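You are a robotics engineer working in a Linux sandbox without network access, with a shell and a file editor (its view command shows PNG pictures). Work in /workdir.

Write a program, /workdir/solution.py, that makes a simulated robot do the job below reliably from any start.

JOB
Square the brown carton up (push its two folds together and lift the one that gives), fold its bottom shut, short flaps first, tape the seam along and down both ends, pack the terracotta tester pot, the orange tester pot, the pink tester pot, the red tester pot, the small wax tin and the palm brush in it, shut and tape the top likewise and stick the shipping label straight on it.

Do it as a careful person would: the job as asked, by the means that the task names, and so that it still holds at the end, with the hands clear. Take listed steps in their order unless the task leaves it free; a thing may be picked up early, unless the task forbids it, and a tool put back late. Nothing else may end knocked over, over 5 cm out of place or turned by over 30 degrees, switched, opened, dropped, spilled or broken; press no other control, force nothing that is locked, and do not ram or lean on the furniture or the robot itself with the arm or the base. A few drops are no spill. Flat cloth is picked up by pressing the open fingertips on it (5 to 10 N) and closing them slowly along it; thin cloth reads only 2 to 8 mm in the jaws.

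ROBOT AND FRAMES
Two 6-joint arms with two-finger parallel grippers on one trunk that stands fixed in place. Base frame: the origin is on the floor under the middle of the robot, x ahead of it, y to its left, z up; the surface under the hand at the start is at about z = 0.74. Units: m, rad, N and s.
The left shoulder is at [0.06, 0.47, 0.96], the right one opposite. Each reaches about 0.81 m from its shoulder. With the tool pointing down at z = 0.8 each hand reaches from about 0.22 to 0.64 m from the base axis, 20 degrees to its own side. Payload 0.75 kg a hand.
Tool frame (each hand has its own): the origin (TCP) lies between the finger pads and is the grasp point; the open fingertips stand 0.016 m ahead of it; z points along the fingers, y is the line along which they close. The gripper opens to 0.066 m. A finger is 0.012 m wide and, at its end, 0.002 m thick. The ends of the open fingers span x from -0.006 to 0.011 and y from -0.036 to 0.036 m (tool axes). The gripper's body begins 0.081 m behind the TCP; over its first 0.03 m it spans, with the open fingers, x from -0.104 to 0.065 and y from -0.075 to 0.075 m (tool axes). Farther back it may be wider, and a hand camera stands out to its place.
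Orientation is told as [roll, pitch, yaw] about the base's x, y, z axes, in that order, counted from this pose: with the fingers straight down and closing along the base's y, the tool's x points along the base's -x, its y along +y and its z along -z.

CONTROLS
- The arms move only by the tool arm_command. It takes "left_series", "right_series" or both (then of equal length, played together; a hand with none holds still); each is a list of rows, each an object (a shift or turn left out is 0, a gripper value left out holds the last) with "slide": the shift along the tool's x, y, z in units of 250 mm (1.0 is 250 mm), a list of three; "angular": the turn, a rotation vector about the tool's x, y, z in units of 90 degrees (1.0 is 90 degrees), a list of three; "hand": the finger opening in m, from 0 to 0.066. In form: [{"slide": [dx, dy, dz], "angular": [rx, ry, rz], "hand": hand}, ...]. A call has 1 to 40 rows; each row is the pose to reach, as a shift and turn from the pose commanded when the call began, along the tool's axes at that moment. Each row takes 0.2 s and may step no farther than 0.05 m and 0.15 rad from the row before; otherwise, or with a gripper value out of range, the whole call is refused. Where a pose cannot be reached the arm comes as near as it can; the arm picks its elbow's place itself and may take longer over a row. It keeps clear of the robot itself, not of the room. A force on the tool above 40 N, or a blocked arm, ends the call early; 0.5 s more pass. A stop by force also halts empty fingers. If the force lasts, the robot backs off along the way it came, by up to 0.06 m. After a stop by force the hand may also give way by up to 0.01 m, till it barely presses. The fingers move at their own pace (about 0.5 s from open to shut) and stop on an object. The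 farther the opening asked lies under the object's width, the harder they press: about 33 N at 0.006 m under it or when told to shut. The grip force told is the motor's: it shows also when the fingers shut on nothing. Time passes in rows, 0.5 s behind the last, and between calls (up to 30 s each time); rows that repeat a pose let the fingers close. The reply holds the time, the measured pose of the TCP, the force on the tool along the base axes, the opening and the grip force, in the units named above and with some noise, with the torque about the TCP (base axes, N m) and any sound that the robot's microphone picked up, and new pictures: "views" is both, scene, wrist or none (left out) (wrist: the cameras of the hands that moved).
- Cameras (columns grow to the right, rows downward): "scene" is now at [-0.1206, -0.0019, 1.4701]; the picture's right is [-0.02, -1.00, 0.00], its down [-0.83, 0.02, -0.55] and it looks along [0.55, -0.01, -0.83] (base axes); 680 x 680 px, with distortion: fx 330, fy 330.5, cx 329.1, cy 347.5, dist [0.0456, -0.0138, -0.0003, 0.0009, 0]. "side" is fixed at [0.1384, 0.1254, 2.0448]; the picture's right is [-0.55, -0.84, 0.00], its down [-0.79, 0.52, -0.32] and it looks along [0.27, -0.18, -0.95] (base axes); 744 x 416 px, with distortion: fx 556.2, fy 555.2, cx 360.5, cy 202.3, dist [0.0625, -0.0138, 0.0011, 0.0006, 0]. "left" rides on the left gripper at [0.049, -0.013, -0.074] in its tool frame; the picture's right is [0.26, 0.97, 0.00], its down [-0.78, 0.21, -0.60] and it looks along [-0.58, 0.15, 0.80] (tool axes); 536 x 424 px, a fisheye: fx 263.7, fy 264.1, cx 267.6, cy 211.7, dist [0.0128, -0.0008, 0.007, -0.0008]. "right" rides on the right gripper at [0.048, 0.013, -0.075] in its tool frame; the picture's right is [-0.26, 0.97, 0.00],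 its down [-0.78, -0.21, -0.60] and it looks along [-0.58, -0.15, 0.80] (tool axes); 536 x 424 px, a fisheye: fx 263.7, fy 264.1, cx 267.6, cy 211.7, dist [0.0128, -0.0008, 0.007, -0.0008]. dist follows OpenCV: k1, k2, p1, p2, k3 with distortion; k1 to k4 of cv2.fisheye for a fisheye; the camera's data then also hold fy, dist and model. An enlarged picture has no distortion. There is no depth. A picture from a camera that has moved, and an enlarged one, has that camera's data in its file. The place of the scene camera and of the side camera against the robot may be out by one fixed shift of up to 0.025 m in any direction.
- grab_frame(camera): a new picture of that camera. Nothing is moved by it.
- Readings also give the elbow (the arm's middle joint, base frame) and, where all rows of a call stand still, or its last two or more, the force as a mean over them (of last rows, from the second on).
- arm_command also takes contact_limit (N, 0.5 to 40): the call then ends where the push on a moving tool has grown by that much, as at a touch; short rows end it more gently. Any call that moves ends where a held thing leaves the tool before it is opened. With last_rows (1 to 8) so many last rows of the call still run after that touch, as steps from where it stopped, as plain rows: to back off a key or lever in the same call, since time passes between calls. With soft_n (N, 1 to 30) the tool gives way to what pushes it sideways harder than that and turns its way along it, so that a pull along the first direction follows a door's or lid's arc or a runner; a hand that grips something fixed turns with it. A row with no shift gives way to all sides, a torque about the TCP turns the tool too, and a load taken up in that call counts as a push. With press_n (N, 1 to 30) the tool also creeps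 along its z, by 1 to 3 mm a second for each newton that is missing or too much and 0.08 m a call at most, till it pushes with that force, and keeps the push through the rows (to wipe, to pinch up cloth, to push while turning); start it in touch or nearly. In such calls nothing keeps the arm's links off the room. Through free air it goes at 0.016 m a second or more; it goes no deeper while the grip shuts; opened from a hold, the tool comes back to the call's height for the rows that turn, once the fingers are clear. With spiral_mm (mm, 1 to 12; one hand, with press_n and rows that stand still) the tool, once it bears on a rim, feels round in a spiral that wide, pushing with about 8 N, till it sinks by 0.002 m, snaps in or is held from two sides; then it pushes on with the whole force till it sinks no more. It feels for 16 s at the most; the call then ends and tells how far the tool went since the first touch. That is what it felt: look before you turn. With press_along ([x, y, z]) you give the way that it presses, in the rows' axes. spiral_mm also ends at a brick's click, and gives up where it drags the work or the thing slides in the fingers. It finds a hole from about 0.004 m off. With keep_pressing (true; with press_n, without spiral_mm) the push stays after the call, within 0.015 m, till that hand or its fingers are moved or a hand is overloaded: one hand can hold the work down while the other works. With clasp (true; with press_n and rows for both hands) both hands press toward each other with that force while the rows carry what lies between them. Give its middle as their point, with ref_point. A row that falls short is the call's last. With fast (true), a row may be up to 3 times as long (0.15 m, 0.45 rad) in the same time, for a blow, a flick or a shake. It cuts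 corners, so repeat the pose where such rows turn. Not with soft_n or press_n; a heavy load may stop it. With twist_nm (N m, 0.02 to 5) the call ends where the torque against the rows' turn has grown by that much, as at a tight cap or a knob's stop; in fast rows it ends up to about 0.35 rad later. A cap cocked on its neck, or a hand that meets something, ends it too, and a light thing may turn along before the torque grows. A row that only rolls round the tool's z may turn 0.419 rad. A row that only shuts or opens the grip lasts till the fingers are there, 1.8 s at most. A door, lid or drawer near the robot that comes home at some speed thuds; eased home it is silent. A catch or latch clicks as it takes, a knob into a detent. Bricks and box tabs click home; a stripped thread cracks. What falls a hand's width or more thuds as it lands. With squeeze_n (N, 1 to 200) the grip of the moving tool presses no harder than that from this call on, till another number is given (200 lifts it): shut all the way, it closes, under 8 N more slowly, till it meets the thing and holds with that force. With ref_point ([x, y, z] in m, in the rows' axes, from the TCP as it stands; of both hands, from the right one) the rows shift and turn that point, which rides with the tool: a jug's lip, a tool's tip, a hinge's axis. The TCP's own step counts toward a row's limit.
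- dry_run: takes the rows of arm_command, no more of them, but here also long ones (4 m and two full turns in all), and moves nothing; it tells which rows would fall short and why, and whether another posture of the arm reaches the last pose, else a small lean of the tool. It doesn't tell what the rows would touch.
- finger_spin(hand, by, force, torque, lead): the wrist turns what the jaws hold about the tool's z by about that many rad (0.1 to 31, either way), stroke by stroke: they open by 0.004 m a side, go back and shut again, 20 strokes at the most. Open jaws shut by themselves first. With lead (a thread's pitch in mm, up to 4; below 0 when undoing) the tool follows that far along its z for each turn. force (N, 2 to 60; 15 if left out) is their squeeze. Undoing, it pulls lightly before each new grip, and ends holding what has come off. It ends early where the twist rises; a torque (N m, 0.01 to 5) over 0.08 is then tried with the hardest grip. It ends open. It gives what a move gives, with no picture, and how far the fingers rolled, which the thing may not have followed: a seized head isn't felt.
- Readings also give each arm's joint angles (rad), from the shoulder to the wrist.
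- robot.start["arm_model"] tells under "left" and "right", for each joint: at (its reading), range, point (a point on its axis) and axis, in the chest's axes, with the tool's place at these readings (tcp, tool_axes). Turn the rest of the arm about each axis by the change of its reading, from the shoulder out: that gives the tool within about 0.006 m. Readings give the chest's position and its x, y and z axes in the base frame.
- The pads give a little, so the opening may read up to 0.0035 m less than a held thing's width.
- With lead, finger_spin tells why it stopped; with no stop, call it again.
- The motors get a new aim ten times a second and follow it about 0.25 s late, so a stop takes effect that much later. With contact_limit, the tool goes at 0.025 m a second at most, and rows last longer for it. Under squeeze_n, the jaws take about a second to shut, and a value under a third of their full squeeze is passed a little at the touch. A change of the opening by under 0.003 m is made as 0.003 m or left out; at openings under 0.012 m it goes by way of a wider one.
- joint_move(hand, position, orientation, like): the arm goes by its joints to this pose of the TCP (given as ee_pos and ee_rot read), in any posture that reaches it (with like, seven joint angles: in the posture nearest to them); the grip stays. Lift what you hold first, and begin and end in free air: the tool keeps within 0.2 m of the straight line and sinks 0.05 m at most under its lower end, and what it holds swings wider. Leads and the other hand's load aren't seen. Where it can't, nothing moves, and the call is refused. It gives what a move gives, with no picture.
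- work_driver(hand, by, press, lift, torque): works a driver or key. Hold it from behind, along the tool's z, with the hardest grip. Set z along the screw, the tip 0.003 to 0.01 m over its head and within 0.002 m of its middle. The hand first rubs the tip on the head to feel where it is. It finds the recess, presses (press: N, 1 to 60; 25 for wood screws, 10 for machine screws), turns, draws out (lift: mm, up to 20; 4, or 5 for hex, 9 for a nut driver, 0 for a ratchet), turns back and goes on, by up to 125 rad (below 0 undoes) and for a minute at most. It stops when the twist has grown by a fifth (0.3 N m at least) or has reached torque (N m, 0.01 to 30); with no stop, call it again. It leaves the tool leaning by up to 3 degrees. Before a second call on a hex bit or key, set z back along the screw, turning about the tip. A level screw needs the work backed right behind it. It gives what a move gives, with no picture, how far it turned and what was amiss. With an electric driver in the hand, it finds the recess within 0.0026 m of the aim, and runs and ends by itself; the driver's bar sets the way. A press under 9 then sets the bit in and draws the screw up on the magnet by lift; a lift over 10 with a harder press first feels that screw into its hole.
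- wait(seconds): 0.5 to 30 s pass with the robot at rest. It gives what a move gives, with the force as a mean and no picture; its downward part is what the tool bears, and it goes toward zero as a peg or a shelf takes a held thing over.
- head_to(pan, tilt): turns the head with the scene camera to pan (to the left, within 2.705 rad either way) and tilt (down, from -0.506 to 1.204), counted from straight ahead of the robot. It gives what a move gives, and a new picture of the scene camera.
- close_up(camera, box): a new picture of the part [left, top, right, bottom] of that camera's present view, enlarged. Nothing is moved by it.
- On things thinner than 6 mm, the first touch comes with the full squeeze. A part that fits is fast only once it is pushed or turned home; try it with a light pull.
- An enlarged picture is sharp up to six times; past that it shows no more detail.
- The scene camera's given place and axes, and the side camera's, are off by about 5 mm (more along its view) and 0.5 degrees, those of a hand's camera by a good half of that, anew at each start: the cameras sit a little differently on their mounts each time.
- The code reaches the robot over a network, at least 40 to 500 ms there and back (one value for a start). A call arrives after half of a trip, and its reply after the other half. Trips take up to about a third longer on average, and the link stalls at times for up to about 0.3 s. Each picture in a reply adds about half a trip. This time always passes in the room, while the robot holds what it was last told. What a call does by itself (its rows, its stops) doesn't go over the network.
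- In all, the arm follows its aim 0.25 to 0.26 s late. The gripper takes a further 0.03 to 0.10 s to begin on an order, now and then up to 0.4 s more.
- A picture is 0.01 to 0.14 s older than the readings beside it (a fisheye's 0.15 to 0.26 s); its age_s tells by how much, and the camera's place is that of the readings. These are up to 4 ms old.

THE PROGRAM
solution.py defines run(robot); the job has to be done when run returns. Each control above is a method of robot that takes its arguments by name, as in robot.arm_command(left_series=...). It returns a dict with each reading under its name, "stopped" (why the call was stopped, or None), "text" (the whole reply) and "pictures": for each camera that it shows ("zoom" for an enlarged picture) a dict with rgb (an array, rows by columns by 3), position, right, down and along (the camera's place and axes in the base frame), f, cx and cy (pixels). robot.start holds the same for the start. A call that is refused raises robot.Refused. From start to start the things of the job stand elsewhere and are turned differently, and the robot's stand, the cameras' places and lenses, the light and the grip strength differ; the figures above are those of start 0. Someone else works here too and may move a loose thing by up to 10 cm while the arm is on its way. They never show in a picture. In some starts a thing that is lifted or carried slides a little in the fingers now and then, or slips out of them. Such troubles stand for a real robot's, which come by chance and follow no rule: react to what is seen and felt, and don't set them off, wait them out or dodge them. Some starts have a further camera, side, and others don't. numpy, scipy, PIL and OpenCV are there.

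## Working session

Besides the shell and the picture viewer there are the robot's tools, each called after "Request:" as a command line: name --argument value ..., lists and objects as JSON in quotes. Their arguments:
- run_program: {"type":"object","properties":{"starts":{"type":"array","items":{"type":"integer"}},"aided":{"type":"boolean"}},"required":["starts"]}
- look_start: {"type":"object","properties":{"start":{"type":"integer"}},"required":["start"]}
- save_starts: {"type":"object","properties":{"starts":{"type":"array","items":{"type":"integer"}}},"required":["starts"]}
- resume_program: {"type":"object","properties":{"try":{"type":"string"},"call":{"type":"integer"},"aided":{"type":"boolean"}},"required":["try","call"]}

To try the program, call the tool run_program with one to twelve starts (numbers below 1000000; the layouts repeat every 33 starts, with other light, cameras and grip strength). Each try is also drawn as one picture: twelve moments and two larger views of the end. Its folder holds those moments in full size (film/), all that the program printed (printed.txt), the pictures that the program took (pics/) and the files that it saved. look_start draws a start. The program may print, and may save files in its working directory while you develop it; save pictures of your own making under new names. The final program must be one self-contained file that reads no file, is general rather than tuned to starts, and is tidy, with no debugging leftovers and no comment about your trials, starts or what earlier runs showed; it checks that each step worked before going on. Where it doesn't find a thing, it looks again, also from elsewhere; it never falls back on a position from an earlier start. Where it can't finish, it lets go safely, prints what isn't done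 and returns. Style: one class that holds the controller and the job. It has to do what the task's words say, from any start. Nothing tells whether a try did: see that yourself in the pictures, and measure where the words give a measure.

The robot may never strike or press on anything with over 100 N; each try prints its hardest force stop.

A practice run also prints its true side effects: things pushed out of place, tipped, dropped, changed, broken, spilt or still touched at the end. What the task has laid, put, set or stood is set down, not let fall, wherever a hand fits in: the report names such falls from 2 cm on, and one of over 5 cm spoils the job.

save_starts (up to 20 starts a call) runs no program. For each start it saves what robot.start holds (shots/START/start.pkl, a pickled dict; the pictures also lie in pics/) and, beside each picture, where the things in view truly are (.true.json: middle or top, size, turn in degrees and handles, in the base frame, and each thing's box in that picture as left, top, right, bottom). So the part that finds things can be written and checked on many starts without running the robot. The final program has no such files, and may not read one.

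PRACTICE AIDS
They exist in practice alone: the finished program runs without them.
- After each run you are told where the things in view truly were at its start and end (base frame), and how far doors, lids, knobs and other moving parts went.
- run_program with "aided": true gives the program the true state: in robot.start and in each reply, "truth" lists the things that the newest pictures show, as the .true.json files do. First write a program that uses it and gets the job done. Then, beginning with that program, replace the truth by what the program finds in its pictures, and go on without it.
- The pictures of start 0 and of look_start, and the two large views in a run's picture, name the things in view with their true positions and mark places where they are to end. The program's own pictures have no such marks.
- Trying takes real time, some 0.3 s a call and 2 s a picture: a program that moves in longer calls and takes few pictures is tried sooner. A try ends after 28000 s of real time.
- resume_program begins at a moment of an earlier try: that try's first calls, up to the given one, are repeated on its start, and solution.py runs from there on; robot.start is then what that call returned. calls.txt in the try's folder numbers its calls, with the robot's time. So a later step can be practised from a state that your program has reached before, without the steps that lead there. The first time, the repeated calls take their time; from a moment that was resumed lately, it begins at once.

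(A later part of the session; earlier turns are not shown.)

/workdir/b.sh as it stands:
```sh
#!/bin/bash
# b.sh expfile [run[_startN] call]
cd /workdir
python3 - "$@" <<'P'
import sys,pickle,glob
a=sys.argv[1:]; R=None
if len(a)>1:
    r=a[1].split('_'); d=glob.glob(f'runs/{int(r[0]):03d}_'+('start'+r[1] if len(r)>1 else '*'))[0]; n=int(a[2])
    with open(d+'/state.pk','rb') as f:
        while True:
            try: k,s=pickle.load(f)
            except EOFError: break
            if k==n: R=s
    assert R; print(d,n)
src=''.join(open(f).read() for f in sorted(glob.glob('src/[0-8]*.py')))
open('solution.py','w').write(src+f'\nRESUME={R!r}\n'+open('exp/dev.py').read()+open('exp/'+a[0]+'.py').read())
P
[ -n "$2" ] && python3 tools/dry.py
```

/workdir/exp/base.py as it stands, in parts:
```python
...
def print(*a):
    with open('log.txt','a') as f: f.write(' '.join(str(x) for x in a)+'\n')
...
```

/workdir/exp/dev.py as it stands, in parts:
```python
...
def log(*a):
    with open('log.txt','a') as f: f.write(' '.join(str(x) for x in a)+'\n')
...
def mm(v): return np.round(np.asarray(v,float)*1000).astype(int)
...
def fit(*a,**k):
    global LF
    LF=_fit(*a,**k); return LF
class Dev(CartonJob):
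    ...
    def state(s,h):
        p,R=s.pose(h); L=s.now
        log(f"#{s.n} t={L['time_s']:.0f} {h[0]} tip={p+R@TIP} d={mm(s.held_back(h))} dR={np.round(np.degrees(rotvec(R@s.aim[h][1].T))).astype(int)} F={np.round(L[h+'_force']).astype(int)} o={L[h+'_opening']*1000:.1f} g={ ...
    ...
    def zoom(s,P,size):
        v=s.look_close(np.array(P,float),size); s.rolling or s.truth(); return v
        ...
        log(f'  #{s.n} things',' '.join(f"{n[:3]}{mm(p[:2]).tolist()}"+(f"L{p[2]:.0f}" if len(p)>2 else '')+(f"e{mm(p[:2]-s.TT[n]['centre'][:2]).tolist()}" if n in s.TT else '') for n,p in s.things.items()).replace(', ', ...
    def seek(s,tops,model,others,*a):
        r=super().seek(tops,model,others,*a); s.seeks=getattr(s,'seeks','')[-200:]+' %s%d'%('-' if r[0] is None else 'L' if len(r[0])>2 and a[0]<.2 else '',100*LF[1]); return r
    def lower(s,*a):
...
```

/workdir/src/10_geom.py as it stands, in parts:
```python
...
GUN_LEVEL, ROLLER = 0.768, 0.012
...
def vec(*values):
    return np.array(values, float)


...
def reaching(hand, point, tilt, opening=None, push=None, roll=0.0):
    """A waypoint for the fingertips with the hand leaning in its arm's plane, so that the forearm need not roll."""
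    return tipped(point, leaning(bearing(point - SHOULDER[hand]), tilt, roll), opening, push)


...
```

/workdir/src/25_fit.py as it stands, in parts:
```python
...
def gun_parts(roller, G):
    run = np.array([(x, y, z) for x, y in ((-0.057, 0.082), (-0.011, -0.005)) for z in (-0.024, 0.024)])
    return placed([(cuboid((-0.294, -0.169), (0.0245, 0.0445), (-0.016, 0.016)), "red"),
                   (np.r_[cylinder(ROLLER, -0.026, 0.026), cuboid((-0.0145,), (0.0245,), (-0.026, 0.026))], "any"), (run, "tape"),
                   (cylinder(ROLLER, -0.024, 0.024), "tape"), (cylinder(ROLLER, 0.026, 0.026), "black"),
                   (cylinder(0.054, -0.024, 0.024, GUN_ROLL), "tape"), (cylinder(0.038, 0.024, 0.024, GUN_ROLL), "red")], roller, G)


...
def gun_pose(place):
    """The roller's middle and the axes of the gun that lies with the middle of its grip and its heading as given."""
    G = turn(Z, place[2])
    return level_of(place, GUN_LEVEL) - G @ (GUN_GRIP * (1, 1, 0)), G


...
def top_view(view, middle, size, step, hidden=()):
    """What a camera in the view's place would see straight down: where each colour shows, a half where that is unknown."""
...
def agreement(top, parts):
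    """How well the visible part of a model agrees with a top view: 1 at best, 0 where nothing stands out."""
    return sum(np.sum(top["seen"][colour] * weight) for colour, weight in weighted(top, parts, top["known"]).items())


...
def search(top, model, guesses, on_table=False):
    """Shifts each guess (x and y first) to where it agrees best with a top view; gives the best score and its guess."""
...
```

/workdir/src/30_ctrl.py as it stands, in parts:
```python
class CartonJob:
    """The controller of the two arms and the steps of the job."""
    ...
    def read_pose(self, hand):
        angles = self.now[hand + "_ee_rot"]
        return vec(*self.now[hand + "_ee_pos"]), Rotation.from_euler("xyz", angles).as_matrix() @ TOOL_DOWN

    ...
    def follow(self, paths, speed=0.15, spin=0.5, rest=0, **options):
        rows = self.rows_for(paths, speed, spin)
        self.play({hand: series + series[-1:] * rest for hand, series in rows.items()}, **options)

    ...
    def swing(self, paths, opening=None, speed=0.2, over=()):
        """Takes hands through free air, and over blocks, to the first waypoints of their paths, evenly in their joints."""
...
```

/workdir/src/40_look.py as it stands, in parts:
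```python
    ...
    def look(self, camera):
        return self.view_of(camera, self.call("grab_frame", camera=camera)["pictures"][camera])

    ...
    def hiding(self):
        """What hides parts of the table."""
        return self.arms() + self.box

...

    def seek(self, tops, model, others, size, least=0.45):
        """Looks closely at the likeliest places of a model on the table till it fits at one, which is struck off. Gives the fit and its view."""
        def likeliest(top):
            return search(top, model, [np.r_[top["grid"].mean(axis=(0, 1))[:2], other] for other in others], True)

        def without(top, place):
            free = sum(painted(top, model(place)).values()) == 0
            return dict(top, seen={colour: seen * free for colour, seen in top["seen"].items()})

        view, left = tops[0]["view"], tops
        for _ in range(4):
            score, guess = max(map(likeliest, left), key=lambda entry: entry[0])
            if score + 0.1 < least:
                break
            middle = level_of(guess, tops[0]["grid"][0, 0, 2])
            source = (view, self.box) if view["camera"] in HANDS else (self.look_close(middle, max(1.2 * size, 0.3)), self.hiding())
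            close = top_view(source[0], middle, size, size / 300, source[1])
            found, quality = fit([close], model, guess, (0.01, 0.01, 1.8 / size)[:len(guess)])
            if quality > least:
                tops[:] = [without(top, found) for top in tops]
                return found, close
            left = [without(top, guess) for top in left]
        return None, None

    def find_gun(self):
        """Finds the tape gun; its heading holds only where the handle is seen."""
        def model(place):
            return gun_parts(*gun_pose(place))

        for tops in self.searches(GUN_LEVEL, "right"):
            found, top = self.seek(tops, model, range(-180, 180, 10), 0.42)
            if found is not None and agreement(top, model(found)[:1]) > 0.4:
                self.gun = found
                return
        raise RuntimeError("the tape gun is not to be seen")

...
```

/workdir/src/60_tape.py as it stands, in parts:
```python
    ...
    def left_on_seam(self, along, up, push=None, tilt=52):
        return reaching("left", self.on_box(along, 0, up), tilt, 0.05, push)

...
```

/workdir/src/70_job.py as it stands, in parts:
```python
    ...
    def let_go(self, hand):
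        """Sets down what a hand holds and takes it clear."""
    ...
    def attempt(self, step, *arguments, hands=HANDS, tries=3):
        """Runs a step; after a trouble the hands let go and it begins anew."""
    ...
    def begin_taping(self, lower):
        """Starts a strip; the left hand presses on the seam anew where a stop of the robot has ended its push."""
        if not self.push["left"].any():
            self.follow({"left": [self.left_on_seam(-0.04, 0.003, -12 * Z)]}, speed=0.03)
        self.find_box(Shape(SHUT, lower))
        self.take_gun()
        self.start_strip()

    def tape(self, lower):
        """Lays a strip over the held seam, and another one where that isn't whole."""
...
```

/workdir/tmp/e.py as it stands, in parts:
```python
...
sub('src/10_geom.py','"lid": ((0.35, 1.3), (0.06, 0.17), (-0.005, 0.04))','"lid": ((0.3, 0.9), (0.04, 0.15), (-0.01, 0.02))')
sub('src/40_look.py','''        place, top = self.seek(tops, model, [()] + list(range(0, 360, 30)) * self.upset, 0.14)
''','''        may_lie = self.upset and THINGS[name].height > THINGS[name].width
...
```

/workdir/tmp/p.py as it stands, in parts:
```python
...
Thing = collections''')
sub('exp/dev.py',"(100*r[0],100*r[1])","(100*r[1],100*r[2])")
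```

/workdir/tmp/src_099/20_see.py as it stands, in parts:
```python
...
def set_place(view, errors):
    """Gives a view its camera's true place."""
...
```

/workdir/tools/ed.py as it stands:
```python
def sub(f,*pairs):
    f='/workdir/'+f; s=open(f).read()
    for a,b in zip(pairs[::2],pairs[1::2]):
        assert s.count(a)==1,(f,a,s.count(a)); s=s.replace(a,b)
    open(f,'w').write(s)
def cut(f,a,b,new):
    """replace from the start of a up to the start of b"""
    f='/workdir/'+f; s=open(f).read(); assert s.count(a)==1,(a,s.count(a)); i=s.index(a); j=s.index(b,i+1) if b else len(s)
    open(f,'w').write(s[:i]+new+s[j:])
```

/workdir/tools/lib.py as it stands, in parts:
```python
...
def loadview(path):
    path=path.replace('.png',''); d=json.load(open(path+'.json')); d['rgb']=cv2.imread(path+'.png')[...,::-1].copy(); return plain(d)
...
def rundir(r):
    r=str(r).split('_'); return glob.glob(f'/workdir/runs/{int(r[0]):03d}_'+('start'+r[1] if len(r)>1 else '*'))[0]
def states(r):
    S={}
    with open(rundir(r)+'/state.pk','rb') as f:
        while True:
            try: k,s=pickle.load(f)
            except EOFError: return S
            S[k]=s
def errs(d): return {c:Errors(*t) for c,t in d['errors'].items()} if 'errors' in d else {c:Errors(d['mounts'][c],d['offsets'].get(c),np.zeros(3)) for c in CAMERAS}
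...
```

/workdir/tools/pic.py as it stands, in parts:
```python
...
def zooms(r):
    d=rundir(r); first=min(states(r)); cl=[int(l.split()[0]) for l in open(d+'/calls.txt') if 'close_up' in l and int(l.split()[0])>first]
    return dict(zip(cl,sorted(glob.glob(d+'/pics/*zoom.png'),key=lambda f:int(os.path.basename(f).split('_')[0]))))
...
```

Request:
resume_program --try "139_start14" --call 245 --aided true

```text
start 14: the program ran to its end; ended at 569 s after 37 calls; force stops 0; side effects: kit carton back bottom is still touched; kit carton front bottom is still touched; picture: runs/143_start14/film.png
truly, at the start (base frame, m): brown carton middle [0.433, -0.185, 0.742], turned -69.0 degrees; terracotta tester pot middle [0.317, 0.06, 0.766], turned 131.0 degrees; brown carton inside top [0.391, -0.201, 0.823], turned -69.0 degrees; orange tester pot middle [0.292, 0.185, 0.766], turned 35.0 degrees; pink tester pot middle [0.403, -0.006, 0.766], turned -156.0 degrees; red tester pot middle [0.512, 0.069, 0.766], turned 18.0 degrees; small wax tin middle [0.411, 0.082, 0.754], turned -22.0 degrees; palm brush middle [0.325, -0.023, 0.771], turned 12.0 degrees; shipping label middle [0.618, 0.059, 0.815], turned -78.0 degrees; brown carton left bottom flap middle [0.34, -0.188, 0.748], turned to 0.0 degrees (shut 90.0, open 0.0); brown carton front bottom flap middle [0.347, -0.217, 0.742], turned to 0.0 degrees (shut 90.0, open 0.0); brown carton left wall middle [0.422, -0.156, 0.748], turned to 2.0 degrees (shut 90.0, open 0.0); brown carton left top flap middle [0.503, -0.125, 0.748], turned to 0.0 degrees (shut 90.0, open 0.0); brown carton front top flap middle [0.518, -0.152, 0.742], turned to 0.0 degrees (shut 90.0, open 0.0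); brown carton back bottom flap middle [0.405, -0.367, 0.751], turned to 0.0 degrees (shut 90.0, open 0.0); brown carton back wall middle [0.49, -0.334, 0.751], turned to 178.0 degrees (shut 90.0, open 0.0)
truly, at the end (base frame, m): brown carton middle [0.32, -0.221, 0.871], turned -60.0 degrees; terracotta tester pot middle [0.548, 0.169, 0.766], turned 176.0 degrees; brown carton inside top [0.391, -0.181, 0.916], turned -60.0 degrees; orange tester pot middle [0.292, 0.185, 0.766], turned 35.0 degrees; pink tester pot middle [0.471, 0.132, 0.766], turned -134.0 degrees; red tester pot middle [0.512, 0.069, 0.766], turned 18.0 degrees; small wax tin middle [0.411, 0.082, 0.754], turned -22.0 degrees; palm brush middle [0.349, 0.132, 0.771], turned 16.0 degrees; shipping label middle [0.618, 0.059, 0.815], turned -78.0 degrees; brown carton left bottom flap middle [0.357, -0.121, 0.918], turned to 90.0 degrees (shut 90.0, open 0.0); brown carton front bottom flap middle [0.356, -0.201, 0.922], turned to 90.3 degrees (shut 90.0, open 0.0); brown carton back bottom flap middle [0.43, -0.165, 0.922], turned to 90.3 degrees (shut 90.0, open 0.0); brown carton left wall middle [0.338, -0.085, 0.871], turned to 88.1 degrees (shut 90.0, open 0.0); brown carton back wall middle [0.465, -0.145, 0.871], turned to 91.9 degrees (shut 90.0, open 0.0); brown carton right bottom flap middle [0.429, -0.244, 0.918], turned to 90.0 degrees (shut 90.0, open 0.0); brown carton left top flap middle [0.338, -0.086, 0.784], turned to 0.3 degrees (shut 90.0, open 0.0)
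truly, parts that move: brown carton left bottom flap turns from 90 (shut) to 0 (open) degrees: 0 at the start, 0 to 90 on the way, 90 at the end; brown carton front bottom flap turns from 90 (shut) to 0 (open) degrees: 0 at the start, 0 to 90.3 on the way, 90.3 at the end; brown carton left wall turns from 90 (shut) to 0 (open) degrees: 2 at the start, 2 to 88.1 on the way, 88.1 at the end; brown carton left top flap turns from 90 (shut) to 0 (open) degrees: 0 at the start, 0 to 0.3 on the way, 0.3 at the end; brown carton front top flap turns from 90 (shut) to 0 (open) degrees: 0 at the start, 0 to 0 on the way, 0 at the end; brown carton back bottom flap turns from 90 (shut) to 0 (open) degrees: 0 at the start, 0 to 90.3 on the way, 90.3 at the end; brown carton back wall turns from 90 (shut) to 0 (open) degrees: 178 at the start, 91.9 to 178 on the way, 91.9 at the end; brown carton right bottom flap turns from 90 (shut) to 0 (open) degrees: 90 at the start, 90 to 90 on the way, 90 at the end
```

```bash
cd /workdir && cut -c1-170 runs/143_start14/log.txt | head -40
```

```text
before sent-read [ -3   9 -32]
#246 t=516 l tip=[ 0.377 -0.148  0.926] d=[1 3 1] dR=[0 0 0] F=[ 0 -3 18] o=50.5 g=0
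  @247 brown carton [0.32, -0.221, 0.871] y-60.0 t90 | Bb=90 Bw=92 Fb=90 Lb=90 Lt=0 Lw=88 Rb=90
#247 t=516 real=2 > take_gun
  #250 gun [ 0.437 -0.542  3.559] 
  #255 confirm [-4 -1] q 0.68 err [-2 -3]
stop sent-read [ -4   8 -32]
#260 t=538 l tip=[ 0.378 -0.148  0.926] d=[2 4 1] dR=[0 0 0] F=[ 0 -1 18] o=50.5 g=0
  @261 brown carton [0.32, -0.221, 0.871] y-60.0 t90 | red tape gun [0.469, -0.519, 0.911] y4.0 t12 | Bb=90 Bw=92 Fb=90 Lb=90 Lw=88 Rb=90
#261 t=538 real=35 > let_go right
#261 t=538 real=35 > put_gun_back
parked sent-read [ -4   7 -32]
#275 t=563 l tip=[ 0.378 -0.147  0.926] d=[2 5 1] dR=[1 0 0] F=[-3  4 17] o=50.5 g=0
  @276 brown carton [0.32, -0.221, 0.871] y-60.0 t90 | Bb=90 Bw=92 Fb=90 Lb=90 Lt=0 Lw=88 Rb=90
pressed sent-read [ -5   5 -13]
#277 t=564 l tip=[ 0.368 -0.144  0.926] d=[-3  3  1] dR=[1 1 0] F=[ 3 -7 11] o=50.5 g=0
  @278 brown carton [0.32, -0.221, 0.871] y-60.0 t90 | Bb=90 Bw=92 Fb=90 Lb=90 Lt=0 Lw=88 Rb=90
joints sent-read [ -4   4 -13]
#279 t=566 l tip=[ 0.367 -0.143  0.926] d=[-4  4  1] dR=[1 1 0] F=[ 4 -7 12] o=50.5 g=0
  @280 brown carton [0.32, -0.221, 0.871] y-60.0 t90 | Bb=90 Bw=92 Fb=90 Lb=90 Lt=0 Lw=88 Rb=90
again sent-read [ -5   8 -32]
#281 t=569 l tip=[ 0.368 -0.147  0.926] d=[-3  1  1] dR=[1 0 0] F=[ 4 -6 18] o=50.5 g=0
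  @282 brown carton [0.32, -0.221, 0.871] y-60.0 t90 | Bb=90 Bw=92 Fb=90 Lb=90 Lt=0 Lw=88 Rb=90
end #282 t=569 real=73
```

```bash
cd /workdir && python3 - <<'E'
import sys; sys.path.insert(0,'tools')
from ed import sub,cut
sub('src/70_job.py','''[self.left_on_seam(-0.04, 0.003, -12 * Z)]}, speed=0.03)''','''[self.left_on_seam(-0.04, 0.02), self.left_on_seam(-0.04, 0.003, -12 * Z)]}, speed=0.05)''')
E
./b.sh e96 139_14 245 | tail -2
```

```text
runs/139_start14 245
DRY t=152 ok
```

Request:
resume_program --try "139_start14" --call 245 --aided true

```text
start 14: the program ran to its end; ended at 691 s after 81 calls; force stops 0; side effects: none; picture: runs/144_start14/film.png
truly, at the start (base frame, m): brown carton middle [0.433, -0.185, 0.742], turned -69.0 degrees; terracotta tester pot middle [0.317, 0.06, 0.766], turned 131.0 degrees; brown carton inside top [0.391, -0.201, 0.823], turned -69.0 degrees; orange tester pot middle [0.292, 0.185, 0.766], turned 35.0 degrees; pink tester pot middle [0.403, -0.006, 0.766], turned -156.0 degrees; red tester pot middle [0.512, 0.069, 0.766], turned 18.0 degrees; small wax tin middle [0.411, 0.082, 0.754], turned -22.0 degrees; palm brush middle [0.325, -0.023, 0.771], turned 12.0 degrees; shipping label middle [0.618, 0.059, 0.815], turned -78.0 degrees; brown carton left bottom flap middle [0.34, -0.188, 0.748], turned to 0.0 degrees (shut 90.0, open 0.0); brown carton front bottom flap middle [0.347, -0.217, 0.742], turned to 0.0 degrees (shut 90.0, open 0.0); brown carton left wall middle [0.422, -0.156, 0.748], turned to 2.0 degrees (shut 90.0, open 0.0); brown carton left top flap middle [0.503, -0.125, 0.748], turned to 0.0 degrees (shut 90.0, open 0.0); brown carton front top flap middle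 [0.518, -0.152, 0.742], turned to 0.0 degrees (shut 90.0, open 0.0); brown carton back bottom flap middle [0.405, -0.367, 0.751], turned to 0.0 degrees (shut 90.0, open 0.0); brown carton back wall middle [0.49, -0.334, 0.751], turned to 178.0 degrees (shut 90.0, open 0.0)
truly, at the end (base frame, m): brown carton middle [0.32, -0.221, 0.871], turned -60.0 degrees; terracotta tester pot middle [0.548, 0.169, 0.766], turned 176.0 degrees; brown carton inside top [0.391, -0.18, 0.916], turned -60.0 degrees; orange tester pot middle [0.292, 0.185, 0.766], turned 35.0 degrees; pink tester pot middle [0.471, 0.132, 0.766], turned -134.0 degrees; red tester pot middle [0.512, 0.069, 0.766], turned 18.0 degrees; small wax tin middle [0.411, 0.082, 0.754], turned -22.0 degrees; palm brush middle [0.349, 0.132, 0.771], turned 16.0 degrees; shipping label middle [0.618, 0.059, 0.815], turned -78.0 degrees; brown carton right wall middle [0.448, -0.279, 0.871], turned to 88.1 degrees (shut 90.0, open 0.0); red tape gun middle [0.476, -0.516, 0.769], turned 5.0 degrees; brown carton right bottom flap middle [0.429, -0.244, 0.918], turned to 89.9 degrees (shut 90.0, open 0.0); brown carton front bottom flap middle [0.355, -0.201, 0.922], turned to 90.2 degrees (shut 90.0, open 0.0); brown carton right top flap middle [0.448, -0.279, 0.784], turned to 0.0 degrees (shut 90.0, open 0.0); spindle middle [0.365, -0.815, 0.808], turned -90.0 degrees; brown carton front top flap middle [0.32, -0.221, 0.78], turned to 0.0 degrees (shut 90.0, open 0.0)
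truly, parts that move: brown carton left bottom flap turns from 90 (shut) to 0 (open) degrees: 0 at the start, 0 to 90 on the way, 89.9 at the end; brown carton front bottom flap turns from 90 (shut) to 0 (open) degrees: 0 at the start, 0 to 90.3 on the way, 90.2 at the end; brown carton left wall turns from 90 (shut) to 0 (open) degrees: 2 at the start, 2 to 88.1 on the way, 88.1 at the end; brown carton left top flap turns from 90 (shut) to 0 (open) degrees: 0 at the start, 0 to 0.3 on the way, 0.3 at the end; brown carton front top flap turns from 90 (shut) to 0 (open) degrees: 0 at the start, 0 to 0 on the way, 0 at the end; brown carton back bottom flap turns from 90 (shut) to 0 (open) degrees: 0 at the start, 0 to 90.3 on the way, 90.2 at the end; brown carton back wall turns from 90 (shut) to 0 (open) degrees: 178 at the start, 91.9 to 178 on the way, 91.9 at the end; brown carton right bottom flap turns from 90 (shut) to 0 (open) degrees: 90 at the start, 89.9 to 90 on the way, 89.9 at the end
```

```bash
cd /workdir && cut -c1-170 runs/144_start14/log.txt | head -40
```

```text
  #246 box [ 0.391 -0.182  0.922] -60.1 q 93/6 skew 2.9 (90, 90) 0 False err -1 -1 0 0.5 n4
  @246 brown carton [0.32, -0.221, 0.871] y-60.0 t90 | Bb=90 Bw=92 Fb=90 Lb=90 Lt=0 Lw=88 Rb=90
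#246 t=514 real=1 > take_gun
  #249 gun [ 0.437 -0.542  3.6  ] 
  #254 confirm [-4 -1] q 0.69 err [-2 -3]
#259 t=537 real=29 > start_strip
  hold q 0.85 41.5 [-6  4  1]
  #264 [158  27   9] true [161  26   9] ax [-5 -4] lean 52 rot [-1 -1  0] F [ 9  6 -6] box 1 o21.6
#278 t=577 real=80 > finish_strip
  leans [-76, -76, -76, -76, -76]
   #295 heard ['snap']
#299 t=627 real=133 > let_go right
#303 t=639 real=144 > put_gun_back
end #326 t=690 real=180
```

```bash
cd /workdir && cat > exp/e97.py <<'E'
def script(b):
    def show(t):
        log(t,'sent-read',mm(b.sent['left'][0]-b.read_pose('left')[0])); b.state('left'); b.zoom(b.rim,.4)
    b.swing({'right':[reaching('right',vec(.33,-.45,.80),10)]},0.02)
    try: b.follow({'right':[reaching('right',vec(.33,-.45,.72),10)]},speed=.03,contact_limit=5)
    except RuntimeError as e: log(e)
    b.let_go('right'); show('parked')
    tg=b.take_gun
    def take(): show('pressed'); del b.take_gun; tg()
    b.take_gun=take
    b.tape(0)
Dev.SKIP+=('take_gun',)
E
./b.sh e97 139_14 245 | tail -2
```

```text
runs/139_start14 245
DRY t=164 ok
```

Request:
resume_program --try "139_start14" --call 245 --aided true

```text
start 14: the program ran to its end; ended at 821 s after 144 calls; force stops 0; side effects: none; picture: runs/145_start14/film.png
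truly, at the start (base frame, m): brown carton middle [0.433, -0.185, 0.742], turned -69.0 degrees; terracotta tester pot middle [0.317, 0.06, 0.766], turned 131.0 degrees; brown carton inside top [0.391, -0.201, 0.823], turned -69.0 degrees; orange tester pot middle [0.292, 0.185, 0.766], turned 35.0 degrees; pink tester pot middle [0.403, -0.006, 0.766], turned -156.0 degrees; red tester pot middle [0.512, 0.069, 0.766], turned 18.0 degrees; small wax tin middle [0.411, 0.082, 0.754], turned -22.0 degrees; palm brush middle [0.325, -0.023, 0.771], turned 12.0 degrees; shipping label middle [0.618, 0.059, 0.815], turned -78.0 degrees; brown carton left bottom flap middle [0.34, -0.188, 0.748], turned to 0.0 degrees (shut 90.0, open 0.0); brown carton front bottom flap middle [0.347, -0.217, 0.742], turned to 0.0 degrees (shut 90.0, open 0.0); brown carton left wall middle [0.422, -0.156, 0.748], turned to 2.0 degrees (shut 90.0, open 0.0); brown carton left top flap middle [0.503, -0.125, 0.748], turned to 0.0 degrees (shut 90.0, open 0.0); brown carton front top flap middle [0.518, -0.152, 0.742], turned to 0.0 degrees (shut 90.0, open 0.0); brown carton back bottom flap middle [0.405, -0.367, 0.751], turned to 0.0 degrees (shut 90.0, open 0.0); brown carton back wall middle [0.49, -0.334, 0.751], turned to 178.0 degrees (shut 90.0, open 0.0)
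truly, at the end (base frame, m): brown carton middle [0.322, -0.209, 0.871], turned -56.0 degrees; terracotta tester pot middle [0.548, 0.169, 0.766], turned 176.0 degrees; brown carton inside top [0.389, -0.162, 0.916], turned -56.0 degrees; orange tester pot middle [0.292, 0.185, 0.766], turned 35.0 degrees; pink tester pot middle [0.471, 0.132, 0.766], turned -134.0 degrees; red tester pot middle [0.512, 0.069, 0.766], turned 18.0 degrees; small wax tin middle [0.411, 0.082, 0.754], turned -22.0 degrees; palm brush middle [0.349, 0.132, 0.771], turned 16.0 degrees; shipping label middle [0.618, 0.059, 0.815], turned -78.0 degrees; red tape gun middle [0.479, -0.516, 0.769], turned 4.0 degrees; brown carton right wall middle [0.454, -0.256, 0.871], turned to 88.3 degrees (shut 90.0, open 0.0); brown carton right bottom flap middle [0.432, -0.222, 0.918], turned to 90.0 degrees (shut 90.0, open 0.0); brown carton front bottom flap middle [0.356, -0.186, 0.922], turned to 90.2 degrees (shut 90.0, open 0.0); spindle middle [0.365, -0.815, 0.808], turned -90.0 degrees; brown carton right top flap middle [0.454, -0.256, 0.784], turned to 0.0 degrees (shut 90.0, open 0.0); brown carton front top flap middle [0.322, -0.209, 0.78], turned to -0.0 degrees (shut 90.0, open 0.0)
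truly, parts that move: brown carton left bottom flap turns from 90 (shut) to 0 (open) degrees: 0 at the start, 0 to 90 on the way, 90 at the end; brown carton front bottom flap turns from 90 (shut) to 0 (open) degrees: 0 at the start, 0 to 90.3 on the way, 90.2 at the end; brown carton left wall turns from 90 (shut) to 0 (open) degrees: 2 at the start, 2 to 88.3 on the way, 88.3 at the end; brown carton left top flap turns from 90 (shut) to 0 (open) degrees: 0 at the start, 0 to 0.3 on the way, 0.3 at the end; brown carton front top flap turns from 90 (shut) to 0 (open) degrees: 0 at the start, 0 to 0 on the way, -0 at the end; brown carton back bottom flap turns from 90 (shut) to 0 (open) degrees: 0 at the start, 0 to 90.3 on the way, 90.3 at the end; brown carton back wall turns from 90 (shut) to 0 (open) degrees: 178 at the start, 91.7 to 178 on the way, 91.7 at the end; brown carton right bottom flap turns from 90 (shut) to 0 (open) degrees: 90 at the start, 89.5 to 90 on the way, 90 at the end
the tape didn't take on the box; trying again
```

```bash
cd /workdir && cut -c1-170 runs/145_start14/log.txt | head -40
```

```text
   #248 ["stopped in row 12 (right hand): the force on the tool changed by as much as was asked; the commanded pose now lies on the row's line, as far along as the tool g
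stopped in row 12 (right hand): the force on the tool changed by as much as was asked; the commanded pose now lies on the row's line, as far along as the tool got
#248 t=522 real=9 > let_go right
parked sent-read [-1  1 -3]
#252 t=529 l tip=[ 0.379 -0.15   0.934] d=[ 1 -1  3] dR=[0 0 0] F=[ 1 -2  3] o=50.5 g=0
  @253 brown carton [0.32, -0.221, 0.871] y-60.0 t90 | Bb=82 Bw=92 Fb=83 Lb=90 Lt=0 Lw=88 Rb=90
  #255 box [ 0.39  -0.182  0.922] -60.0 q 93/7 skew 2.9 (90, 90) 0 False err -2 -1 0 0.6 n4
  @255 brown carton [0.32, -0.221, 0.871] y-61.0 t90 | Bb=90 Bw=92 Fb=90 Lb=90 Lt=0 Lw=88 Rb=90
pressed sent-read [ -6   6 -32]
#255 t=532 l tip=[ 0.369 -0.144  0.926] d=[-2  4  1] dR=[1 1 0] F=[-3  4 11] o=50.5 g=0
  @256 brown carton [0.32, -0.221, 0.871] y-61.0 t90 | Bb=90 Bw=92 Fb=90 Lb=90 Lt=0 Lw=88 Rb=90
#256 t=532 real=21 > take_gun
  #259 gun [ 0.437 -0.542  3.601] 
  #264 confirm [-4 -1] q 0.69 err [-2 -3]
#269 t=554 real=52 > start_strip
  hold q 0.63 45.1 [-1  6  4]
  #274 [162  43  11] true [165  30  10] ax [-1  0] lean 52 rot [  0 -10   0] F [10  7 -6] box 1 o21.6
#289 !! start_strip: the tape didn't take on the box
#289 t=596 real=104 > let_go right
#293 t=609 real=123 > put_gun_back
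  #309 box [ 0.39  -0.174  0.922] -58.1 q 94/14 skew 3.0 (90, 90) 0 False err -2 -1 0 -0.1 n4
  @309 brown carton [0.321, -0.216, 0.871] y-58.0 t90 | Bb=90 Bw=92 Fb=90 Lb=90 Lt=0 Lw=88 Rb=90
#309 t=644 real=170 > take_gun
  #312 gun [ 0.444 -0.54   3.184] 
  #317 confirm [-3 -1] q 0.69 err [-1 -3]
#322 t=667 real=201 > start_strip
  hold q 0.87 39.9 [-4 -1  0]
  #327 [163  21   4] true [162  18   7] ax [-3 -3] lean 52 rot [-1 -1  0] F [10  6 -5] box 2 o21.9
#341 t=707 real=261 > finish_strip
  leans [-76, -76, -76, -76, -76]
   #358 heard ['snap']
#362 t=756 real=320 > let_go right
#366 t=768 real=331 > put_gun_back
end #389 t=820 real=366
```

```bash
cd /workdir && grep -h "hold q" runs/12[0-9]_*/log.txt runs/13[0-9]_*/log.txt runs/14*/log.txt | awk '{print $3}' | sort | uniq -c | tr '\n' ' '; cat > exp/e98.py <<'E'
def script(b):
    b.zoom(vec(.5,-.55,.77),.5)
    b.attempt(b.tidy_gun,hands=['right'],tries=3)
    b.zoom(vec(.5,-.55,.77),.5)
    b.tape(90); b.attempt(b.stick_label)
E
./b.sh e98 139_16 822 | tail -2
```

```text
      1 0.00       1 0.63       1 0.80       1 0.81       2 0.82       7 0.83       7 0.84      14 0.85      15 0.86       7 0.87       4 0.88 the right hand can't reach [0.23  0.13  1.022]
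DRY t=239 ok
```

```bash
cd /workdir && cat > exp/e98.py <<'E'
def script(b):
    b.zoom(vec(.5,-.55,.77),.5)
    b.attempt(b.tidy_gun,hands=['right'],tries=3)
    b.zoom(vec(.5,-.55,.77),.5)
E
./b.sh e98 139_16 822 | tail -2
```

```text
runs/139_start16 822
DRY t=29 ok
```

Request:
resume_program --try "139_start16" --call 822 --aided true

```text
start 16: the program ran to its end; ended at 1599 s after 48 calls; force stops 0; side effects: kit carton back top is still touched; kit carton front top is still touched; picture: runs/146_start16/film.png
truly, at the start (base frame, m): brown carton middle [0.398, -0.125, 0.742], turned -74.0 degrees; terracotta tester pot middle [0.309, 0.129, 0.766], turned -76.0 degrees; brown carton inside top [0.355, -0.137, 0.823], turned -74.0 degrees; orange tester pot middle [0.506, 0.112, 0.766], turned 78.0 degrees; pink tester pot middle [0.391, 0.119, 0.766], turned -142.0 degrees; red tester pot middle [0.332, 0.234, 0.766], turned 32.0 degrees; small wax tin middle [0.428, 0.23, 0.754], turned 101.0 degrees; palm brush middle [0.584, -0.025, 0.771], turned -161.0 degrees; shipping label middle [0.641, 0.161, 0.815], turned -75.0 degrees; brown carton left bottom flap middle [0.305, -0.12, 0.748], turned to 0.0 degrees (shut 90.0, open 0.0); brown carton left wall middle [0.39, -0.096, 0.748], turned to 2.0 degrees (shut 90.0, open 0.0); brown carton front bottom flap middle [0.31, -0.15, 0.742], turned to 0.0 degrees (shut 90.0, open 0.0); brown carton left top flap middle [0.474, -0.073, 0.748], turned to 0.0 degrees (shut 90.0, open 0.0); brown carton front top flap middle [0.486, -0.101, 0.742], turned to 0.0 degrees (shut 90.0, open 0.0); brown carton back bottom flap middle [0.353, -0.304, 0.751], turned to 0.0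 degrees (shut 90.0, open 0.0); brown carton back wall middle [0.441, -0.279, 0.751], turned to 178.0 degrees (shut 90.0, open 0.0)
truly, at the end (base frame, m): brown carton middle [0.371, -0.011, 0.792], turned -59.0 degrees; terracotta tester pot middle [0.35, -0.035, 0.769], turned -105.0 degrees; brown carton inside top [0.301, -0.053, 0.748], turned -59.0 degrees; orange tester pot middle [0.269, -0.086, 0.769], turned -142.0 degrees; pink tester pot middle [0.375, -0.088, 0.773], turned 151.0 degrees; red tester pot middle [0.307, -0.133, 0.773], turned -129.0 degrees; small wax tin middle [0.306, 0.022, 0.761], turned 106.0 degrees; palm brush middle [0.235, -0.021, 0.778], turned -69.0 degrees; shipping label middle [0.641, 0.161, 0.815], turned -75.0 degrees; brown carton left top flap middle [0.266, 0.007, 0.84], turned to 89.3 degrees (shut 90.0, open 0.0); brown carton front top flap middle [0.337, -0.032, 0.85], turned to 80.3 degrees (shut 90.0, open 0.0); brown carton back top flap middle [0.267, -0.078, 0.848], turned to 82.4 degrees (shut 90.0, open 0.0); brown carton left wall middle [0.244, 0.041, 0.792], turned to 88.7 degrees (shut 90.0, open 0.0); brown carton right top flap middle [0.338, -0.116, 0.84], turned to 89.4 degrees (shut 90.0, open 0.0); brown carton left bottom flap middle [0.266, 0.007, 0.745], turned to 89.7 degrees (shut 90.0, open 0.0); brown carton back wall middle [0.232, -0.098, 0.792], turned to 91.3 degrees (shut 90.0, open 0.0)
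truly, parts that move: brown carton left bottom flap turns from 90 (shut) to 0 (open) degrees: 0 at the start, 0 to 104.1 on the way, 89.7 at the end; brown carton left wall turns from 90 (shut) to 0 (open) degrees: 2 at the start, 2 to 134.7 on the way, 88.7 at the end; brown carton front bottom flap turns from 90 (shut) to 0 (open) degrees: 0 at the start, 0 to 90.3 on the way, 90 at the end; brown carton left top flap turns from 90 (shut) to 0 (open) degrees: 0 at the start, 0 to 102.7 on the way, 89.3 at the end; brown carton front top flap turns from 90 (shut) to 0 (open) degrees: 0 at the start, -3.2 to 90.3 on the way, 80.3 at the end; brown carton back bottom flap turns from 90 (shut) to 0 (open) degrees: 0 at the start, 0 to 90.3 on the way, 90 at the end; brown carton back wall turns from 90 (shut) to 0 (open) degrees: 178 at the start, 45.3 to 178 on the way, 91.3 at the end; brown carton back top flap turns from 90 (shut) to 0 (open) degrees: 0 at the start, 0 to 90.3 on the way, 82.4 at the end
the tape gun is not to be seen; trying again
the tape gun is not to be seen; trying again
```

```bash
cd /workdir && cut -c1-170 runs/146_start16/log.txt | head -40
```

```text
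  @823 brown carton [0.371, -0.011, 0.792] y-59.0 t90 | Bt=86 Bw=91 Fb=90 Ft=85 Lb=90 Lt=90 Lw=89
#823 t=1524 real=1 > take_gun
#836 !! take_gun: the tape gun is not to be seen
#836 t=1546 real=49 > let_go right
#840 t=1551 real=57 > take_gun
#853 !! take_gun: the tape gun is not to be seen
#853 t=1573 real=105 > let_go right
#857 t=1578 real=113 > take_gun
#870 !! take_gun: the tape gun is not to be seen
line 2093, in run line 2151, in script line 1849, in attempt line 1710, in tidy_gun line 1549, in take_gun line 2037, in find_gun line 1072, in find_gun RuntimeError: the
end #870 t=1599 real=157
```

```bash
cd /workdir; ls runs/146_start16/pics | head -24 | tr '\n' ' '; python3 - <<'E'
import cv2,glob,numpy as np
f=sorted(glob.glob('/workdir/runs/146_start16/pics/*.png'))
z=[x for x in f if 'zoom' in x][:1]+[x for x in f if 'right' in x][:3]
print(z)
cv2.imwrite('/workdir/tmp/m.png',np.hstack([cv2.resize(cv2.imread(x),(400,400 )) for x in z]))
E
```

```text
883_zoom.json 883_zoom.png 884_zoom.json 884_zoom.png 885_zoom.json 885_zoom.png 886_zoom.json 886_zoom.png 889_right.json 889_right.png 894_right.json 894_right.png 901_zoom.json 901_zoom.png 902_zoom.json 902_zoom.png 903_zoom.json 903_zoom.png 906_right.json 906_right.png 911_right.json 911_right.png 918_zoom.json 918_zoom.png ['/workdir/runs/146_start16/pics/883_zoom.png', '/workdir/runs/146_start16/pics/889_right.png', '/workdir/runs/146_start16/pics/894_right.png', '/workdir/runs/146_start16/pics/906_right.png']
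```

View /workdir/tmp/m.png

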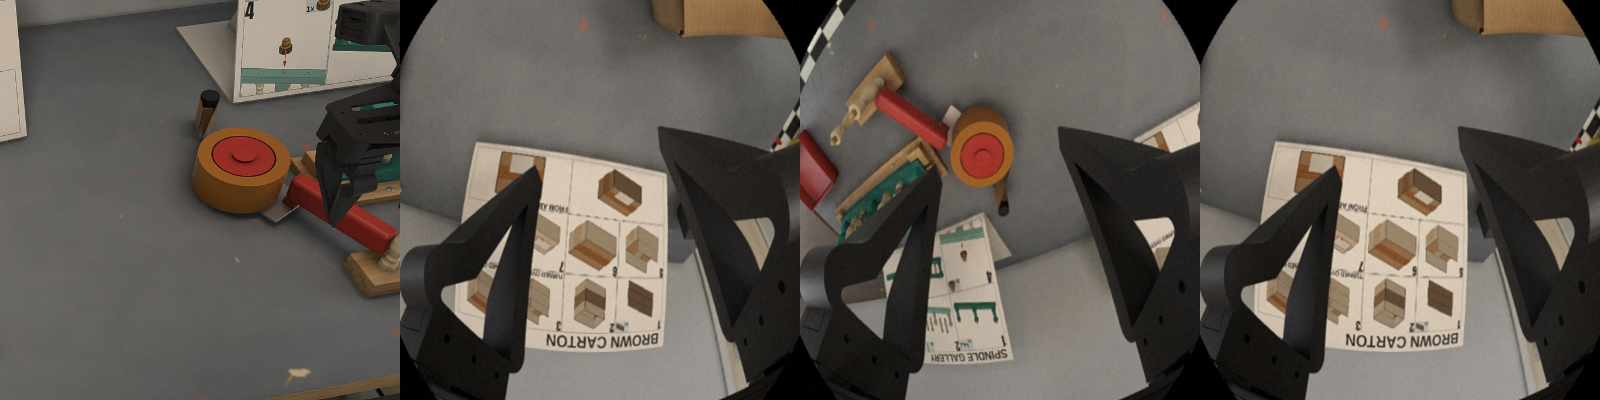

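```bash
cd /workdir && cat > tmp/q.py <<'E'
from tools.pic import *
r='146_16'; S=states(r); z=zooms(r); print(sorted(z)[:5])
model=lambda x:gun_parts(*gun_pose(x))
def report(top):
    for on in (True,False):
        sc,g=search(top,model,[np.r_[top['grid'].mean(axis=(0,1))[:2],y] for y in range(-180,180,10)],on); print(on,round(sc,2),g)
d=pickle.loads(S[825]); b=CartonJob.__new__(CartonJob); b.__dict__.update(d); b.errors=errs(d)
b.joints=lambda h:d['q'][h]-b.errors[h].joints; b.opening=lambda h:.066
v=loadview(z[825]); v['camera']='scene'; v['q']=None; set_place(v,b.errors); v['table']=d['tables']['scene']
report(top_view(v,vec(.5,-.5,GUN_LEVEL),.7,.002,b.hiding()))
v=loadview(z[826]); v['camera']='scene'; v['q']=None; set_place(v,b.errors); v['table']=d['tables']['scene']
top=top_view(v,vec(.48,-.65,GUN_LEVEL),.42,.0014,b.hiding()); x,q=fit([top],model,vec(.475,-.665,23),(.01,.01,4)); print(x,q,agreement(top,model(x)[:1]))
n=[int(l.split()[0]) for l in open(rundir(r)+'/calls.txt') if 'grab_frame' in l and int(l.split()[0])>822][1]; d=pickle.loads(S[n])
v=loadview(rundir(r)+'/pics/894_right.png'); v['camera']='right'; v['q']=d['q']['right']-b.errors['right'].joints; set_place(v,b.errors); v['table']=d['tables']['right']
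report(top_view(v,vec(.5,-.55,GUN_LEVEL),.5,.002,b.box))
top=top_view(v,vec(.48,-.65,GUN_LEVEL),.42,.0014,b.box); x,q=fit([top],model,vec(.475,-.665,23),(.01,.01,4)); print(x,q,agreement(top,model(x)[:1]))
E
./py tmp/q.py; ls tools
```

```text
[823, 824, 825, 826, 841]
True 0.62 [  0.622  -0.652 140.   ]
False 0.65 [ 0.492 -0.682 30.   ]
[ 0.491 -0.678 27.396] 0.7718962 0.77364063
True 0.62 [  0.634  -0.622 160.   ]
False 0.64 [ 0.482 -0.674 20.   ]
[ 0.489 -0.673 26.486] 0.795397 0.8284534
body.py
cal.py
cal2.py
cal3.py
cal4.py
cal5.py
cal6.py
cam.py
det.py
det2.py
det3.py
dj.py
dry.py
ed.py
gfit.py
gunov.py
j.py
kfit.py
kin.py
lagfit.py
lay.py
lib.py
m.py
mont.py
pic.py
pick.py
plan.py
pnp.py
shp.py
st.py
tapekin.py
tipfit.py
truth.py
v.py
wr.py
z.sh
```

```bash
cd /workdir && python3 - <<'E'
import sys; sys.path.insert(0,'tools')
from ed import sub,cut
sub('src/40_look.py','def seek(self, tops, model, others, size, least=0.45):','def seek(self, tops, model, others, size, least=0.45, on_table=True):',
'for other in others], True)','for other in others], on_table)',
'range(-180, 180, 10), 0.42)','range(-180, 180, 10), 0.42, on_table=False)')
sub('exp/dev.py','def seek(s,tops,model,others,*a):\n        r=super().seek(tops,model,others,*a)','def seek(s,tops,model,others,*a,**k):\n        r=super().seek(tops,model,others,*a,**k)')
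E
cat > tmp/q.py <<'E'
import re
from tools.pic import *
model=lambda x:gun_parts(*gun_pose(x))
for r in ('139_16','139_22','139_0','139_7','139_8','139_11','139_15','139_17','139_18','139_19','139_4','139_14','128_1','128_2','128_3','128_5','128_6','128_9','128_10','128_12','128_13'):
    S=states(r); z=zooms(r); out=[]
    for l in [l for l in open(rundir(r)+'/log.txt') if re.match(r'  #(\d+) gun \[',l)][:2]:
        n=int(re.match(r'  #(\d+)',l)[1]); d=pickle.loads(S[n]); b=CartonJob.__new__(CartonJob); b.__dict__.update(d); b.errors=errs(d)
        b.joints=lambda h:d['q'][h]-b.errors[h].joints; b.opening=lambda h:.066
        for k,y in ((n-2,.08),(n-1,-.5)):
            v=loadview(z[k]); v['camera']='scene'; v['q']=None; set_place(v,b.errors); v['table']=d['tables']['scene']
            top=top_view(v,vec(.5,y,GUN_LEVEL),.7,.002,b.hiding())
            sc,g=search(top,model,[np.r_[.5,y,a] for a in range(-180,180,10)],False)
            out.append('%d'%(100*sc)+('*' if np.abs((g-d['gun'])/(.02,.02,10)).max()<1 else ''))
    print(r,*out,end=' | ')
E
timeout 570 ./py tmp/q.py
```

```text
139_16 10 76* 12 76* | 139_22 10 82* 12 67* | 139_0 11 81* 12 81* | 139_7 11 78* 12 79* | 139_8 14 79* 15 79* | 139_11 10 78* 11 78* | 139_15 14 82* 13 82* | 139_17 10 80* 14 80* | 139_18 13 81* 12 82* | 139_19 10 80* 13 81* | 139_4 11 76* 13 76* | 139_14 12 78* 12 78* | 128_1 11 75* 11 75* | 128_2 10 79* 11 79* | 128_3 10 78* 11 78* | 128_5 13 83* 15 83* | 128_6 11 74* 12 74* | 128_9 10 76* 12 73* | 128_10 11 80* 12 80* | 128_12 10 84* 11 84* | 128_13 10 62* 12 60* | 
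```

```bash
cd /workdir; ./b.sh e98 139_16 822 | tail -2
```

```text
runs/139_start16 822
DRY t=29 ok
```

Request:
resume_program --try "139_start16" --call 822 --aided true

```text
start 16: the program ran to its end; ended at 1565 s after 27 calls; force stops 0; side effects: kit carton back top is still touched; kit carton front top is still touched; picture: runs/147_start16/film.png
truly, at the start (base frame, m): brown carton middle [0.398, -0.125, 0.742], turned -74.0 degrees; terracotta tester pot middle [0.309, 0.129, 0.766], turned -76.0 degrees; brown carton inside top [0.355, -0.137, 0.823], turned -74.0 degrees; orange tester pot middle [0.506, 0.112, 0.766], turned 78.0 degrees; pink tester pot middle [0.391, 0.119, 0.766], turned -142.0 degrees; red tester pot middle [0.332, 0.234, 0.766], turned 32.0 degrees; small wax tin middle [0.428, 0.23, 0.754], turned 101.0 degrees; palm brush middle [0.584, -0.025, 0.771], turned -161.0 degrees; shipping label middle [0.641, 0.161, 0.815], turned -75.0 degrees; brown carton left bottom flap middle [0.305, -0.12, 0.748], turned to 0.0 degrees (shut 90.0, open 0.0); brown carton left wall middle [0.39, -0.096, 0.748], turned to 2.0 degrees (shut 90.0, open 0.0); brown carton front bottom flap middle [0.31, -0.15, 0.742], turned to 0.0 degrees (shut 90.0, open 0.0); brown carton left top flap middle [0.474, -0.073, 0.748], turned to 0.0 degrees (shut 90.0, open 0.0); brown carton front top flap middle [0.486, -0.101, 0.742], turned to 0.0 degrees (shut 90.0, open 0.0); brown carton back bottom flap middle [0.353, -0.304, 0.751], turned to 0.0 degrees (shut 90.0, open 0.0); brown carton back wall middle [0.441, -0.279, 0.751], turned to 178.0 degrees (shut 90.0, open 0.0)
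truly, at the end (base frame, m): brown carton middle [0.371, -0.011, 0.792], turned -59.0 degrees; shipping label middle [0.641, 0.161, 0.815], turned -75.0 degrees; brown carton left top flap middle [0.266, 0.007, 0.84], turned to 89.4 degrees (shut 90.0, open 0.0); brown carton front top flap middle [0.336, -0.032, 0.849], turned to 81.0 degrees (shut 90.0, open 0.0); brown carton back top flap middle [0.267, -0.078, 0.848], turned to 82.9 degrees (shut 90.0, open 0.0); brown carton left wall middle [0.244, 0.041, 0.792], turned to 88.7 degrees (shut 90.0, open 0.0); brown carton right top flap middle [0.338, -0.116, 0.84], turned to 89.4 degrees (shut 90.0, open 0.0); brown carton back wall middle [0.232, -0.098, 0.792], turned to 91.3 degrees (shut 90.0, open 0.0); brown carton back bottom flap middle [0.267, -0.077, 0.742], turned to 90.0 degrees (shut 90.0, open 0.0); brown carton right wall middle [0.359, -0.151, 0.792], turned to 88.7 degrees (shut 90.0, open 0.0); spindle middle [0.364, -0.716, 0.808], turned -135.0 degrees; spindle middle [0.365, -0.775, 0.808], turned -90.0 degrees; red tape gun middle [0.527, -0.506, 0.769], turned 14.0 degrees; cracked spindle middle [0.52, -0.803, 0.818], turned -90.0 degrees; label feeder middle [0.666, 0.168, 0.777], turned -75.0 degrees
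truly, parts that move: brown carton left bottom flap turns from 90 (shut) to 0 (open) degrees: 0 at the start, 0 to 0 on the way, 0 at the end; brown carton left wall turns from 90 (shut) to 0 (open) degrees: 2 at the start, 2 to 88.7 on the way, 88.7 at the end; brown carton front bottom flap turns from 90 (shut) to 0 (open) degrees: 0 at the start, 0 to 0 on the way, 0 at the end; brown carton left top flap turns from 90 (shut) to 0 (open) degrees: 0 at the start, 0 to 89.5 on the way, 89.4 at the end; brown carton front top flap turns from 90 (shut) to 0 (open) degrees: 0 at the start, 0 to 84.9 on the way, 81 at the end; brown carton back bottom flap turns from 90 (shut) to 0 (open) degrees: 0 at the start, 0 to 90 on the way, 90 at the end; brown carton back wall turns from 90 (shut) to 0 (open) degrees: 178 at the start, 91.3 to 178 on the way, 91.3 at the end; brown carton back top flap turns from 90 (shut) to 0 (open) degrees: 86.3 at the start, 82.9 to 86.3 on the way, 82.9 at the end
```

```bash
cd /workdir && cut -c1-170 runs/147_start16/log.txt | head -40
```

```text
  @823 brown carton [0.371, -0.011, 0.792] y-59.0 t90 | red tape gun [0.509, -0.639, 0.776] y23.0 t7 | Bb=90 Bt=86 Bw=91 Ft=85 Lt=90 Lw=89 Rt=90 Rw=89
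#823 t=1524 real=1 > take_gun
  #826 gun [ 0.491 -0.679 28.083] err 12 -11 5.1
  #831 confirm [-2 13] q 0.55 err [11  3]
#836 t=1544 real=44 > put_gun_back
  @849 brown carton [0.371, -0.011, 0.792] y-59.0 t90 | red tape gun [0.527, -0.506, 0.769] y14.0 t0 | Bt=83 Bw=91 Ft=81 Lt=89 Lw=89 Rt=89 Rw=89
end #849 t=1565 real=82
```

```bash
cd /workdir; rm -rf src_bak148; cp -r src src_bak148; ./b.sh full && python3 -c "import solution" && tail -3 solution.py
```

```text
(no output)
```

```bash
cd /workdir && python3 -c "import solution; print('ok')" && tail -3 solution.py
```

```text
ok
Dev.on_left_end=_ole
def script(b):
    b.work()
```

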